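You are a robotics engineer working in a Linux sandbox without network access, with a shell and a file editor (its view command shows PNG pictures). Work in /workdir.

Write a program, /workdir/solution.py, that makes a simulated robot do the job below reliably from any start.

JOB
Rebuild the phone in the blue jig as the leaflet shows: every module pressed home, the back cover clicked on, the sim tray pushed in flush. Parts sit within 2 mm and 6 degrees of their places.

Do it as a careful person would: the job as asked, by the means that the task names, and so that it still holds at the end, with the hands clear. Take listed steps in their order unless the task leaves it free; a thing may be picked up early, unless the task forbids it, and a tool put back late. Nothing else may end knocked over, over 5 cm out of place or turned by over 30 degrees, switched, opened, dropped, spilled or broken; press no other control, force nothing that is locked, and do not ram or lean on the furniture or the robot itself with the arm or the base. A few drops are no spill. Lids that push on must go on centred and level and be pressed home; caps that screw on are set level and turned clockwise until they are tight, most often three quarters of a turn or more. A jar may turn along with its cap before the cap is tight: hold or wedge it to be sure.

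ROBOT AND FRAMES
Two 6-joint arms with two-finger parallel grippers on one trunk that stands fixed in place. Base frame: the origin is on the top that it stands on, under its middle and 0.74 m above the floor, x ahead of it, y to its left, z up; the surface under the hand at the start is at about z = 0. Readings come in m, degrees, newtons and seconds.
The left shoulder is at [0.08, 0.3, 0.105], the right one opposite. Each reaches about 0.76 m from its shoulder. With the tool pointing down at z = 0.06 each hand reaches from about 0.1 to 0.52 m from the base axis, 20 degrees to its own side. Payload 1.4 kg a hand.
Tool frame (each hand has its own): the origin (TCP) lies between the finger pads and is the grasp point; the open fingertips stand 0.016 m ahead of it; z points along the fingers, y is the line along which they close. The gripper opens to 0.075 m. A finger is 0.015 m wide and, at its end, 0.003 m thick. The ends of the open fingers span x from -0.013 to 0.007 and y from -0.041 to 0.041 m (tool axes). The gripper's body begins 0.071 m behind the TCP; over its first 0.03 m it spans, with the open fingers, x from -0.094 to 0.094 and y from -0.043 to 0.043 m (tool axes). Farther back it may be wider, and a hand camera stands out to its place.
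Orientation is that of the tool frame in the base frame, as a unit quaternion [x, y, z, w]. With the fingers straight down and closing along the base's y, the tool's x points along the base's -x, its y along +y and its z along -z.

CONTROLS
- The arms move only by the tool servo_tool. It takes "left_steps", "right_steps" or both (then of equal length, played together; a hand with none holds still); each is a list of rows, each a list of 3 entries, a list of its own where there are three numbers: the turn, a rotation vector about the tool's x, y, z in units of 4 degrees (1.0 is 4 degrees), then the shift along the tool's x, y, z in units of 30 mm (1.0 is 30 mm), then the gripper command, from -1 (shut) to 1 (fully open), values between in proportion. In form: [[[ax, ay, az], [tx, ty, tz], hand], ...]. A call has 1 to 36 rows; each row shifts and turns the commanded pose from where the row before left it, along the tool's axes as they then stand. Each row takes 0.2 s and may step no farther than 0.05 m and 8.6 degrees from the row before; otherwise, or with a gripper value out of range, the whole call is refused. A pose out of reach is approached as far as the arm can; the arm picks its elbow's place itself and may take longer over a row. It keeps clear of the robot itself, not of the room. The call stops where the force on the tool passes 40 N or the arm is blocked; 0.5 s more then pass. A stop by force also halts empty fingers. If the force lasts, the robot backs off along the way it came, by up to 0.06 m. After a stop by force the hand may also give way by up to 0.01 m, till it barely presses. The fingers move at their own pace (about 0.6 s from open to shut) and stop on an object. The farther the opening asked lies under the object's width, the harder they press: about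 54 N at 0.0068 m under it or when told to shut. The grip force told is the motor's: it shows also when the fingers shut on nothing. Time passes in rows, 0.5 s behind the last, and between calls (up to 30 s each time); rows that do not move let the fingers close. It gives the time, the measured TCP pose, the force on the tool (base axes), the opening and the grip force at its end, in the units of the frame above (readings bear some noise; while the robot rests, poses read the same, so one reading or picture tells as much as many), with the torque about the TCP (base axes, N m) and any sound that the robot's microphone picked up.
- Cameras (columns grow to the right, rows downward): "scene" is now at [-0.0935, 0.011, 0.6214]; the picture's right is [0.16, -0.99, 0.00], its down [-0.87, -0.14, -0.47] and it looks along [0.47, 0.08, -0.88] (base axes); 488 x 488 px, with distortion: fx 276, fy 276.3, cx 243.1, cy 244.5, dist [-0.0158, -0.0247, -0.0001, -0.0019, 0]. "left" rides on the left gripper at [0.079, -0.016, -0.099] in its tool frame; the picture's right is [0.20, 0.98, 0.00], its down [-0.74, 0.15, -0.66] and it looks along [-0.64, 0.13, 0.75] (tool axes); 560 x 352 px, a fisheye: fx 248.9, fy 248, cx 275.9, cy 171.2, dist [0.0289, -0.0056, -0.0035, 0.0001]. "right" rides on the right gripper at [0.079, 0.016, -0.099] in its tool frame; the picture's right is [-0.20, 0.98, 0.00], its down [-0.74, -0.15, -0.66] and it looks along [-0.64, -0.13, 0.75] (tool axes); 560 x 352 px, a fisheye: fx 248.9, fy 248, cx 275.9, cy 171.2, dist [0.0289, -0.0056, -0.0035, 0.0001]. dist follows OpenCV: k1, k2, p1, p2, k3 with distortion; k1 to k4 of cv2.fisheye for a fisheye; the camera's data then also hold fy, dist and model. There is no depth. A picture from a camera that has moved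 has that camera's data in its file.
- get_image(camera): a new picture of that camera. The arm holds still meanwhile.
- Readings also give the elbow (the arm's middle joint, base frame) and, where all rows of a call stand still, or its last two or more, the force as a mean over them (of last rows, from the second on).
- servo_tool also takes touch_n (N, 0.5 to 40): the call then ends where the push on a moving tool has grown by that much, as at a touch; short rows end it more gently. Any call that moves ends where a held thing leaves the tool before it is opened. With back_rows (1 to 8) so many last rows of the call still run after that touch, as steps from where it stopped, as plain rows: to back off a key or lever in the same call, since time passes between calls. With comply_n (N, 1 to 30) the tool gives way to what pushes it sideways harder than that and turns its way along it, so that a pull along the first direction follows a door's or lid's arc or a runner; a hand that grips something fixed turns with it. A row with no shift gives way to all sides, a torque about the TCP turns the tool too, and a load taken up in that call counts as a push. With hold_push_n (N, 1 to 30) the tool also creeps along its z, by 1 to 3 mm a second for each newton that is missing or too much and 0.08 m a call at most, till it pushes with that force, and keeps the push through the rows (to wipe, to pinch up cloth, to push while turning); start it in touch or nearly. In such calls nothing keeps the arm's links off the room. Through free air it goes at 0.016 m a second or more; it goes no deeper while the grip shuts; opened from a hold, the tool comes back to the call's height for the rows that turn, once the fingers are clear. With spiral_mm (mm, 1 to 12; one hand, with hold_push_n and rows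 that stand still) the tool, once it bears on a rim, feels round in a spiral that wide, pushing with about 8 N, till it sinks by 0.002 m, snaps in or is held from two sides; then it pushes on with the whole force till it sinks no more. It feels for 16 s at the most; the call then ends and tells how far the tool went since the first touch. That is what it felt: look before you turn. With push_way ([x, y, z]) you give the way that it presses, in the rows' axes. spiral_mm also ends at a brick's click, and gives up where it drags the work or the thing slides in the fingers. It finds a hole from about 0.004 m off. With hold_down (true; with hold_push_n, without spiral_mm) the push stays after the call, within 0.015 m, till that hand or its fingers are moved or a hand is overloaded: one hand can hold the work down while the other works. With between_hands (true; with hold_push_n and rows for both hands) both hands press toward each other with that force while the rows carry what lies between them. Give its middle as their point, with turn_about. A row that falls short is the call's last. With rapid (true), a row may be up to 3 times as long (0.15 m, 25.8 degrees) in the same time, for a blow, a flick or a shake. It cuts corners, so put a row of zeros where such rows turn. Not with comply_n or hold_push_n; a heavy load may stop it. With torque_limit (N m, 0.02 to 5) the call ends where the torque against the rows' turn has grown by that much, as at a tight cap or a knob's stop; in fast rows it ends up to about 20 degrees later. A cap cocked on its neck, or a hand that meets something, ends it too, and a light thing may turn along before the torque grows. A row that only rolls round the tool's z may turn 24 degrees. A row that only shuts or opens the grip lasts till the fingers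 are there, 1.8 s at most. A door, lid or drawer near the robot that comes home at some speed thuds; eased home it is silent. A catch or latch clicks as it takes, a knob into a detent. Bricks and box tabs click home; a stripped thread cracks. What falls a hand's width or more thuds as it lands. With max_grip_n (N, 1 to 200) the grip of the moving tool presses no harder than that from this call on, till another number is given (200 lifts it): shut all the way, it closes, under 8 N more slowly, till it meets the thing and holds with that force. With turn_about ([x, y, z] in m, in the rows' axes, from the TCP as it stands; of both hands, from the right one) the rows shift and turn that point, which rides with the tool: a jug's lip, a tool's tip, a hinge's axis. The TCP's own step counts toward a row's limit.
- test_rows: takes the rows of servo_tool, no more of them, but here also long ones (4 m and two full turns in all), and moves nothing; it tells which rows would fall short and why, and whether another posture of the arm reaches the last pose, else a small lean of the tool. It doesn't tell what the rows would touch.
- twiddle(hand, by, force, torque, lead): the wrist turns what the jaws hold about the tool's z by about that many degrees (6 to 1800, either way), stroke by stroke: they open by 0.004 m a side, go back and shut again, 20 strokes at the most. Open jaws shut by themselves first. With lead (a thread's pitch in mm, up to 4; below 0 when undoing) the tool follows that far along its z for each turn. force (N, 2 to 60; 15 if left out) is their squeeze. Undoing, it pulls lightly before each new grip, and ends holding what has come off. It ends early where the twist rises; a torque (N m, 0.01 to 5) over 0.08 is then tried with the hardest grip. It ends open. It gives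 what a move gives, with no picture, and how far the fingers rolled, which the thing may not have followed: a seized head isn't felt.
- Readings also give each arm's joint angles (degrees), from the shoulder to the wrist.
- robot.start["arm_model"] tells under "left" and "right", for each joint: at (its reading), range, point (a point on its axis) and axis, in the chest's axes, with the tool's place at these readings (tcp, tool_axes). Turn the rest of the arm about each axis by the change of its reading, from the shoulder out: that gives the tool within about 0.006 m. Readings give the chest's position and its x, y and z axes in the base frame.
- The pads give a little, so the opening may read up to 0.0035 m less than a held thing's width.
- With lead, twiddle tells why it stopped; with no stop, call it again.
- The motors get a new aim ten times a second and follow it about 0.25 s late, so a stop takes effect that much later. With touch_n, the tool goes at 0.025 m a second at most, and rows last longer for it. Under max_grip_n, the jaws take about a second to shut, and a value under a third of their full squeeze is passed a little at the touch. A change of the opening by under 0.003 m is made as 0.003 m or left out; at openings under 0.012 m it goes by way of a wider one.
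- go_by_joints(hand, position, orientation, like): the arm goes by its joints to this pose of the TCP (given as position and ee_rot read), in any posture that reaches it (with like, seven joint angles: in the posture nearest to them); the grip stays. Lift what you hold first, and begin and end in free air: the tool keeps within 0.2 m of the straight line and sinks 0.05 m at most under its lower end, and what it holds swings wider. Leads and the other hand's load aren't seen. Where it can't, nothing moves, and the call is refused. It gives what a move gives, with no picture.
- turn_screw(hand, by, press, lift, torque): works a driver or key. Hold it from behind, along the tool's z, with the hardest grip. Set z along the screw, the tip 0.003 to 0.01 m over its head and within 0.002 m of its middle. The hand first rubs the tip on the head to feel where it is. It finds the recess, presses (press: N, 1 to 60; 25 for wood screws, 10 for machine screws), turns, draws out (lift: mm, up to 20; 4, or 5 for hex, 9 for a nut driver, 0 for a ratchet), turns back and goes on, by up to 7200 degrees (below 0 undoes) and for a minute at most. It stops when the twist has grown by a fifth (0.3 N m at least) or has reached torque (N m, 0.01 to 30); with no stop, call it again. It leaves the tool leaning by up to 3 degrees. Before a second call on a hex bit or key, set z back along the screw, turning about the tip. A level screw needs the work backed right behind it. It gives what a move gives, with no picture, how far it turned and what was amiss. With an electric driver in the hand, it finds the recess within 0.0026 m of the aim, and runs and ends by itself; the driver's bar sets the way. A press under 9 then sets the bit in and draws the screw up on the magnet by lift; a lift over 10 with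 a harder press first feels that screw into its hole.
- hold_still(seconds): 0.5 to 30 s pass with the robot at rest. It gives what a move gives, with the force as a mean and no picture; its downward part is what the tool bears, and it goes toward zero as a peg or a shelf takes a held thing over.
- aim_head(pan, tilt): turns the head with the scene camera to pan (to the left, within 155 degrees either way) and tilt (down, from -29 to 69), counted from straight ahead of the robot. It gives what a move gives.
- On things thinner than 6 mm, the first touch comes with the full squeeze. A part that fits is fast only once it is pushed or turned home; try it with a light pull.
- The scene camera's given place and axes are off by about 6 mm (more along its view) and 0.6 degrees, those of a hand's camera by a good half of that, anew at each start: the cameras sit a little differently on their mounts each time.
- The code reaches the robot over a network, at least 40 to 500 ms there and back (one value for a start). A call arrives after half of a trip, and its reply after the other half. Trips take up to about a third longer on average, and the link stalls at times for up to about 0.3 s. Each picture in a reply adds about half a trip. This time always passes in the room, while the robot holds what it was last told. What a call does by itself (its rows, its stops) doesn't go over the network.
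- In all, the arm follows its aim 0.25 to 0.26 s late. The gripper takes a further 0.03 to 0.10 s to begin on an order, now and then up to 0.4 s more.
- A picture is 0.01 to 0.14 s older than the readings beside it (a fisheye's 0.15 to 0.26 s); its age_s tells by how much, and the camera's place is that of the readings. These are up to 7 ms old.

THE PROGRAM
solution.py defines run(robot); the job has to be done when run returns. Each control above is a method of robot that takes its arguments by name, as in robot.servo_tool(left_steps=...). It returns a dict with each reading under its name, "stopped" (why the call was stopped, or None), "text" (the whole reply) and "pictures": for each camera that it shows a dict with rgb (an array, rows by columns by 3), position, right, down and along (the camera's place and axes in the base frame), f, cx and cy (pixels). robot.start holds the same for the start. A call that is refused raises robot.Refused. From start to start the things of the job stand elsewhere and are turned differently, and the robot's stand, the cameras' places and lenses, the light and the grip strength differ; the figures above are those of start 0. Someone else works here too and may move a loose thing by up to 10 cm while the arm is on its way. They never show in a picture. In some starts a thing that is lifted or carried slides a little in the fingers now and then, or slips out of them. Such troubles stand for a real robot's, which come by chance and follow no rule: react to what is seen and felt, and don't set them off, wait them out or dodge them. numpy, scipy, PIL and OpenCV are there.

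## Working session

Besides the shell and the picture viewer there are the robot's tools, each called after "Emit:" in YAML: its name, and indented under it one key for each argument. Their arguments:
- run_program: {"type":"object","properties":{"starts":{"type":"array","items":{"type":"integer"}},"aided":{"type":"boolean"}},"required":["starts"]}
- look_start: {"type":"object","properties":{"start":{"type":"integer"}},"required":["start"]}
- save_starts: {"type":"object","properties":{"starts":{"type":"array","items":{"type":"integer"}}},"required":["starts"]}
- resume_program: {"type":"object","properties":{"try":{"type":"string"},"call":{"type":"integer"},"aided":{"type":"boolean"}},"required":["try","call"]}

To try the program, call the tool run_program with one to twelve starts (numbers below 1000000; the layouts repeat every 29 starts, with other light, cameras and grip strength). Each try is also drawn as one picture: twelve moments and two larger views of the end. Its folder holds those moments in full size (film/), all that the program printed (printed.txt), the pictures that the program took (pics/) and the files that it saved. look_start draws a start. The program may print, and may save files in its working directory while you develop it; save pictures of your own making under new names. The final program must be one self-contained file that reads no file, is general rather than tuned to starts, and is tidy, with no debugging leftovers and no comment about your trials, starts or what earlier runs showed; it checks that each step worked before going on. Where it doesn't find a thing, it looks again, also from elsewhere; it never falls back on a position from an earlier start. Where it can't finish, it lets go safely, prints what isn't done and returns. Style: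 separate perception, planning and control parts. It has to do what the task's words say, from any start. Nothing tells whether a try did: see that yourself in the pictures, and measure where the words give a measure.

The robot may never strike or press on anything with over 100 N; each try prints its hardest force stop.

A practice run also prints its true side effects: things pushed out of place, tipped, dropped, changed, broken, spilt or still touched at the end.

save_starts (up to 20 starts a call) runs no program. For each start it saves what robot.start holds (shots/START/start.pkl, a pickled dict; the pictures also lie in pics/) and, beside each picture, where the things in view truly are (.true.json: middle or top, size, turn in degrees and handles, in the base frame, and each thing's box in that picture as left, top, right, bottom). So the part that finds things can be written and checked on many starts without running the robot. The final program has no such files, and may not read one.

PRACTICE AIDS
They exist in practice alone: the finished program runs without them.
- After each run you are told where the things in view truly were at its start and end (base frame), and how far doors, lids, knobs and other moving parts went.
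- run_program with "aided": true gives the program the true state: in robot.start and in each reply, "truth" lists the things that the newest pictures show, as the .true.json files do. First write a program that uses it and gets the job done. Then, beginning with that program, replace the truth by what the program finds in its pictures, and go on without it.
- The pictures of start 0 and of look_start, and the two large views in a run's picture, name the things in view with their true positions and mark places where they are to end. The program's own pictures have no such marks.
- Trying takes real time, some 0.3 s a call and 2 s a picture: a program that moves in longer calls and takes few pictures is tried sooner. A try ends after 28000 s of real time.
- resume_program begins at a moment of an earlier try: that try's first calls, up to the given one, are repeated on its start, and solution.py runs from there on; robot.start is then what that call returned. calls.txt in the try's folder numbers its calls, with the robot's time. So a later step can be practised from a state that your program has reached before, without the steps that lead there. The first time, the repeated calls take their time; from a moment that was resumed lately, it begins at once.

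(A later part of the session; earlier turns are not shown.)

```bash
cd /workdir && cat dev/harness.py dev/exp12.py dev/mock.py dev/show.sh
```

```text
import pickle, time, os
np.set_printoptions(suppress=True, linewidth=220, precision=2)
LOG = open('log.txt', 'w')
def log(*a): print(*a, file=LOG, flush=True)
JOB = []
RESUME = open('/workdir/dev/resume.txt').read().split() if os.path.exists('/workdir/dev/resume.txt') else []
class Spy:
    def __init__(s, robot):
        s.r = robot; s.start = robot.start; s.Refused = robot.Refused; s.n = 0; s.pics = 0; s.rec = []; s.truth = robot.start.get('truth'); s.looks = {}; s.states = {}; s.saved = None
        if RESUME:
            d = pickle.load(open('/workdir/runs/%s/states.pkl' % RESUME[0], 'rb')); s.n = int(RESUME[1]); s.start = d['start']; s.saved = d['states'][s.n]; s.pics = s.saved['pics']
    def __getattr__(s, name):
        def call(**k):
            t = time.time(); r = getattr(s.r, name)(**k); s.n += 1
            if r.get('truth'): s.truth = r['truth']
            s.rec.append((name, k, {a: b for a, b in r.items()}))
            if name == 'get_image': s.pics += 1; log('   #%d picture %d %s' % (s.n, s.pics, k['camera'])); return r
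            if name == 'test_rows': log('   #%d test' % s.n, r['text'][:150].replace('\n', ' ')); return r
            h = 'left' if 'left_steps' in k or k.get('hand') == 'left' else 'right'
            extra = [l[:110] for l in r['text'].split('\n') if not l.startswith(('clock', 'left_', 'right_', 'chest', 'head', 'left joints', 'right joints'))]
            log('   #%d %s %s rows %d %s t=%.1f F=%s op=%.1f gf=%s' % (s.n, name[:5], h, len(k.get(h + '_steps', [])), {a: b for a, b in k.items() if not a.endswith('_steps')} or '', r['clock'], r[h + '_force'], r[h + '_opening'] * 1000, r[h + '_grip_force']), 'NOTE %s' % extra if extra else '')
            return r
        return call
    def save(s):
        pickle.dump(dict(start=s.start, rec=s.rec, looks=s.looks, first_pic=s.saved['pics'] if s.saved else 0), open('rec.pkl', 'wb'))
        pickle.dump(dict(start=s.start, states=s.states), open('states.pkl', 'wb'))
def snap(scene, hand, name, focus=None, k=3):
    image, bodies = scene.last
    w = window_of(hand.lens, [focus or bodies[0]], 25 if focus else 8)
    if min(p.stop - p.start for p in w) < 8: return
    s = Comparison(hand.lens, image, bodies, w)
    im = np.hstack([((a.clip(0, 255) / 255) ** 0.7 * 255)[::-1, ::-1, ::-1] for a in (s.seen, s.model)]).astype(np.uint8)
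    cv2.imwrite(name + '.png', cv2.resize(im, None, fx=k, fy=k, interpolation=cv2.INTER_CUBIC))
def true_of(robot, name):
    for t in robot.truth or []:
        if name in t['name'] and 'centre' in t: return np.array(t['centre']) * 1000, (t['yaw'] + 270) % 360 - 180, t['tilt'], np.array(t['foot_top_z']) * 1000
def run(robot):
    robot = Spy(robot)
    try: main(robot)
    finally:
        if JOB: robot.states[robot.n] = state_of(JOB[0], robot); log('== @%d end' % robot.n)
        robot.save()
def state_of(job, robot):
    return pickle.loads(pickle.dumps(dict(pics=robot.pics, state=job.estimate.state, cov=job.estimate.covariance, busy=job.busy,
        hands={k: {a: b for a, b in vars(h).items() if a not in ('robot', 'estimate', 'chain', 'lens')} for k, h in job.hands.items()},
        parts={p.name: vars(w) for p, w in job.scene.parts.items()})))
def restore(job, robot):
    d = robot.saved
    if not d: return False
    n = len(d['state']); job.estimate.state[:n] = d['state']; job.estimate.covariance[:n, :n] = d['cov']; job.busy = d['busy'] if isinstance(d['busy'], list) else [d['busy']]
    for k, h in d['hands'].items(): vars(job.hands[k]).update(h)
    job.scene.parts.update({p: Whereabouts(**d['parts'][p.name]) for p in LEAFLET_ORDER if p.name in d['parts']})
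    return True
def instrument(job, robot, snaps=True):
    JOB.append(job); S = job.scene; E = job.estimate; old = S.look
    def look(hand, fixture, part=None, freedom=None, **k):
        t = time.time(); before = hand.tip; r = old(hand, fixture, part, freedom, **k)
        a = S.last[1][0]; b = S.last[1][2] if len(S.last[1]) > 2 else None
        msg = 'L%d %s m%.2f s%.1f jump %s tip %s' % (robot.pics, fixture[:3], a.match, getattr(a, 'surprise', -1), (hand.tip - before)[:3, 3].round(1), (inverse(E.place(fixture)) @ hand.tip)[:3, 3].round(1))
        if b is not None and b.covariance is not None:
            ref = flat_pose(*part.seat) if fixture == 'jig' else flat_pose(*part.post[:2], POST_TOP) if part.post else np.eye(4)
            msg += ' | m%.2f e%.2f px%d rel %s' % (b.match, b.evidence, b.pixels, twist_of(inverse(a.pose @ ref) @ b.pose).round(1))
        tr = true_of(robot, part.name) if part is not None and robot.truth else None
        if tr: msg += ' TRUE %s %.0f tilt %s' % (tr[0], tr[1], tr[2])
        log(msg)
        robot.looks[robot.pics] = dict(side=hand.side, fixture=fixture, part=part and part.name, call=robot.n, anchor=a.pose, subject=None if b is None else b.pose, mount=hand.mount, opening=hand.opening, parts={p.name: dict(vars(w)) for p, w in S.parts.items()}, truth=robot.truth, angles=hand.angles, tip=hand.tip, place=E.place(fixture))
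        if snaps and (b is not None or part is not None): snap(S, hand, 'L%03d' % robot.pics, b or a, 3 if b else 2)
        return r
    S.look = look
    for name in [n for n in vars(Job) if not n.startswith('_') and n not in ('seat', 'travel', 'align', 'take_turn', 'look', 'reachable', 'watch_load', 'lean') and callable(vars(Job)[n])]:
        def wrapped(*a, _f=getattr(job, name), _n=name, **k):
            robot.states[robot.n] = state_of(job, robot)
            log('== @%d' % robot.n, _n, *[getattr(x, 'name', None) or (x.side + ' yaw %.0f pitch %.0f' % (yaw_of(x.pose @ pose(turn=(0, 180, 0))), -np.degrees(np.arcsin(x.pose[2, 0]))) + ' cost %.1f' % x.cost if isinstance(x, Grasp) else '') for x in a], 'wall %.0f' % (time.time() - T0)); return _f(*a, **k)
        setattr(job, name, wrapped)
T0 = time.time()
def main(robot):
    job = Job(robot); instrument(job, robot); restore(job, robot) or job.survey()
    for part in LEAFLET_ORDER:
        try: job.fit_in(part)
        except Trouble as t:
            log('TROUBLE', part.name, t); print('TROUBLE', part.name, t)
            for h in job.hands.values():
                if h.side in job.busy: h.grip(min(h.opening + 4, 75)); h.move(at_height(h.tip, 60))
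            if job.scene.parts[part].holder in job.hands: job.scene.parts[part] = Whereabouts(part.name, np.eye(4))
        log('RESULT', part.name, true_of(robot, part.name), true_of(robot, 'phone frame'))
    job.take_turn()
"""Crude offline stand-in for the robot: perfect arms, my own renderer, no contact. usage: mock.py START [fast]"""
import sys, os, pickle, runpy, copy
import numpy as np
os.makedirs('/tmp/mock', exist_ok=True); os.chdir('/tmp/mock')
G = runpy.run_path('/workdir/solution.py'); G = G['run'].__globals__; globals().update({k: v for k, v in G.items() if not k.startswith('__')})
class Mock:
    class Refused(Exception): pass
    def __init__(s, n):
        s.start = st = pickle.load(open(f'/workdir/shots/{n}/start.pkl', 'rb')); lay = pickle.load(open('/workdir/dev/layouts.pkl', 'rb'))
        s.fix = {f: flat_pose(*lay[n, f][:2], 0, lay[n, f][2]) for f in FIXTURES}
        s.parts = {p: s.fix[p.rest] @ flat_pose(*p.post[:2], POST_TOP) for p in LEAFLET_ORDER if p.rest}
        c = [v for k, v in lay.items() if k[0] == n and 'cover' in k[1]][0]; s.parts[BACK_COVER] = flat_pose(c[0], c[1], 0, c[2])
        s.ch = {h: Chain(st['arm_model'][h], st['chest position']) for h in ('left', 'right')}; s.T = {}; s.C = {}; s.link = {}; s.q = {}; s.op = {}; s.held = {}; s.lens = {}; s.mount = {}; s.clock = 0
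        for h in s.ch:
            T = np.eye(4); T[:3, :3] = Rotation.from_quat(st[h + '_ee_rot']).as_matrix(); T[:3, 3] = np.array(st[h + '_position']) * 1000
            s.T[h] = T; s.C[h] = T; s.q[h] = s.ch[h].solve(T); s.link[h] = s.q[h].copy(); s.op[h] = 75; s.held[h] = None; s.lens[h] = Lens(st['pictures'][h])
            s.mount[h] = inverse(camera_pose(st['pictures'][h])) @ T @ TIP_IN_TOOL
            st['pictures'][h] = s.get_image(h)['pictures'][h]
    def reply(s, stopped=None, text=''):
        r = dict(stopped=stopped, text=text, clock=s.clock, heard='snap')
        for h in s.ch:
            q = np.zeros(7); q[s.ch[h].used] = s.q[h]
            r.update({h + '_position': s.T[h][:3, 3] / 1000, h + '_ee_rot': Rotation.from_matrix(s.T[h][:3, :3]).as_quat(), h + '_opening': s.op[h] / 1000, h + '_force': [0, 0, 0], h + '_grip_force': 0, h + '_joint angles': q})
        return r
    def servo_tool(s, **k):
        h = 'left' if 'left_steps' in k else 'right'; rows = k[h + '_steps']; assert 1 <= len(rows) <= 36; s.clock += 0.8
        for turn, shift, g in rows:
            assert np.linalg.norm(turn) * 4 <= 8.6 and np.linalg.norm(shift) * 30 <= 50, (turn, shift)
            T = s.C[h] @ pose(np.array(shift) * 30, np.array(turn) * 4); q = s.ch[h].solve(T, s.q[h]); s.clock += 0.2
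            if s.ch[h].room(q) < 0: print('OUT OF REACH', h, q); s.C[h] = s.T[h]; return s.reply(text='out of reach')
            tip = T @ TIP_IN_TOOL
            if 'touch_n' in k and tip[2, 3] < 31: s.C[h] = s.T[h]; return s.reply('touch', 'heard a click')
            s.C[h], want = T, (g + 1) * 37.5; b = np.array([.11, .3, .15, .1, .07, .08])
            s.q[h] = s.q[h].clip(q - b, q + b); s.link[h] = np.r_[np.clip(s.link[h][0], s.q[h][0] - .13, s.q[h][0] + .13), s.q[h][1:]]
            s.T[h] = s.ch[h].forward(s.q[h]); tip = s.ch[h].forward(s.link[h]) @ TIP_IN_TOOL
            if s.held[h] is None and want < s.op[h] - 1:
                for p, P in s.parts.items():
                    for axis, point, w in p.grips:
                        if np.linalg.norm(carry(inverse(P), tip[:3, 3]) - point) < 3 and want < w <= s.op[h]: s.held[h] = p, inverse(tip) @ P, w
            if s.held[h] and want > s.held[h][2]:
                p = s.held[h][0]; s.held[h] = None; rel = inverse(s.fix['jig']) @ s.parts[p]
                if np.linalg.norm(rel[:2, 3] - p.seat[:2]) < 3: s.parts[p] = s.fix['jig'] @ flat_pose(*p.seat)
            s.op[h] = s.held[h][2] if s.held[h] else want
            if s.held[h]: s.parts[s.held[h][0]] = tip @ s.held[h][1]
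        return s.reply()
    def test_rows(s, **k): return dict(text='every row is in reach', stopped=None)
    def get_image(s, camera):
        if camera == 'scene': return dict(pictures=dict(scene=s.start['pictures']['scene']), text='')
        V = s.mount[camera] @ inverse(s.ch[camera].forward(s.link[camera]) @ TIP_IN_TOOL); L = s.lens[camera]
        B = [Body(FIXTURES[f], V @ P) for f, P in s.fix.items()] + [Body(p.solids, V @ P) for p, P in s.parts.items()]
        B = [b for b in B if b.pose[2, 3] > 40] + [Body(finger_solids(s.op[camera]), s.mount[camera])]
        im = soften(Drawing(L, B, (slice(0, L.height), slice(0, L.width))).paint(), 0.7) + np.random.normal(0, 2, (L.height, L.width, 3))
        return dict(pictures={camera: dict(s.start['pictures'][camera], rgb=im.clip(0, 255).astype(np.uint8))}, text='')
G['run'](Mock(int(sys.argv[1])))
#!/bin/bash
# show.sh RUN from to [width]
awk -v a="$2" -v b="$3" '!f&&$0~a{f=1;print;next} f&&$0~b{exit} f' /workdir/runs/$1/log.txt | sed -E 's/array//g; s/ +/ /g' | cut -c1-${4:-200}
```

```bash
cd /workdir && cat dev/exp13.py; grep -h "^drop" runs/022_start9/log.txt; cat dev/t31.py dev/recs.py dev/t35.py; cat dev/sheet.py
```

```text
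def main(robot):
    job = Job(robot); instrument(job, robot); restore(job, robot)
    part = BATTERY; hand = job.hands['right']
    def goal(h): return job.seat(part) @ hand_pose((0, 0, part.top + h), 90)
    hand.move(goal(8), opening=0); hand.grip(0)
    job.align(hand, lambda: goal(4.5), lambda: job.look(hand, 'jig'), (0.9, 1.5))
    hand.move(goal(-2), pace=3, free=False)
    base = hand.angles + hand.slack
    def push(f):
        command = base + hand.leaning(np.array(f, float))
        hand._play(list(np.linspace(hand.angles + hand.slack, command, 3)[1:]) + [command])
        hand.picture()
        log('push', f, (hand.tip - goal(0))[:3, 3], true_of(robot, 'battery'), true_of(robot, 'phone frame')[0])
    push((0, 0, -6))
    for k in (3, 6, 9):
        for d in ((0, -1), (1, 0), (-1, 0), (0, 1)):
            push((k * d[0], k * d[1], -6))
        push((0, 0, -6))
    hand._play(list(np.linspace(hand.angles + hand.slack, base, 5)[1:]) + [base])
    hand.move(raised(hand.tip, 15), pace=8); hand.grip(50); job.look(hand, 'jig', part, LANDED)
drop 6.682553232780258 hover 9.182553232780258
drop 1.621362273125424 hover 4.5
drop 1.2 hover 3.7
drop 1.2 hover 3.7
drop 1.5138137810938588 hover 7.300000000000001
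drop 1.4634480392629676 hover 7.399999999999999
drop 3.178154421542427 hover 7.899999999999999
drop 0.6925452262831371 hover 7.0
drop 2.2233582390170064 hover 7.100000000000001
drop 1.698761520925764 hover 7.100000000000001
drop 3.986268336584949 hover 6.486268336584949
drop 1.2 hover 4.5
from recs import *
import sys
def tr(truth,name):
    for t in truth or []:
        if name in t['name'] and 'centre' in t: return np.array(t['centre'])*1000
for run in sys.argv[1:]:
    L=looks_of(run); out={}
    fr=[tr(l['truth'],'phone frame') for l in L.values()]; fr=np.median([f for f in fr if f is not None],0)
    for n,l in sorted(L.items()):
        if l['fixture']!='jig' or not l['part'] or l['subject'] is None: continue
        w=l['parts'][l['part']]
        if w['holder'] not in ('left','right'): continue
        t=tr(l['truth'],l['part'])
        if t is None: continue
        P=PARTS[l['part']]; mid=(0,0,P.size[2]/2)
        geo=carry(inverse(l['place'])@l['tip']@w['pose'],mid); mea=carry(inverse(l['anchor'])@l['subject'],mid)
        t=t-(fr[0],fr[1],0)
        out.setdefault(l['part'],[]).append(np.r_[geo-t,mea-t])
    print(run)
    for p,v in out.items():
        v=np.array(v); print('  %-16s n%2d geo %s meas %s sd %s'%(p,len(v),v.mean(0)[:3].round(1),v.mean(0)[3:].round(1),v.std(0)[3:].round(1)))
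from core import *
import pickle
def looks_of(run):
    d=pickle.load(open('/workdir/runs/%s/rec.pkl'%run,'rb')); lenses={s:Lens(d['start']['pictures'][s]) for s in ('left','right')}
    pics=[(k['camera'],r) for n,k,r in d['rec'] if n=='get_image']
    first=min(d['looks']) if d['looks'] else 0
    if 'first_pic' in d: first=d['first_pic']+1
    out={}
    for n,l in d['looks'].items():
        cam,r=pics[n-first]; assert cam==l['side']
        out[n]=dict(l,lens=lenses[cam],img=r['pictures'][cam]['rgb'].astype(np.float32),reply=r,run=run,n=n)
    return out
PARTS={p.name:p for p in LEAFLET_ORDER}
from recs import *
run,name=sys.argv[1:3]
d=pickle.load(open('/workdir/runs/%s/rec.pkl'%run,'rb')); last=None
for i,(n,k,r) in enumerate(d['rec']):
    for t in r.get('truth') or []:
        if name in t['name'] and 'centre' in t:
            v=(tuple(round(c*1000) for c in t['centre']),round((t['yaw']+270)%360-180),t['tilt'])
            if v!=last: print(i+1,v,end='; ')
            last=v
print()
import cv2, numpy as np, glob, sys
run=sys.argv[1]; cols=int(sys.argv[2]); sel=sys.argv[3:]
fs=sorted(glob.glob('/workdir/runs/%s/L*.png'%run)) if not sel else ['/workdir/runs/%s/L%03d.png'%(run,int(n)) for n in sel]
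ims=[cv2.putText(cv2.imread(f),f[-8:-4],(3,14),0,0.5,(0,255,255)) for f in fs]
W=max(i.shape[1] for i in ims); H=max(i.shape[0] for i in ims)
ims=[cv2.copyMakeBorder(i,0,H-i.shape[0],0,W-i.shape[1],cv2.BORDER_CONSTANT) for i in ims]
while len(ims)%cols: ims.append(ims[0]*0)
cv2.imwrite('/workdir/pics/a.png', np.vstack([np.hstack(ims[i:i+cols]) for i in range(0,len(ims),cols)]))
```

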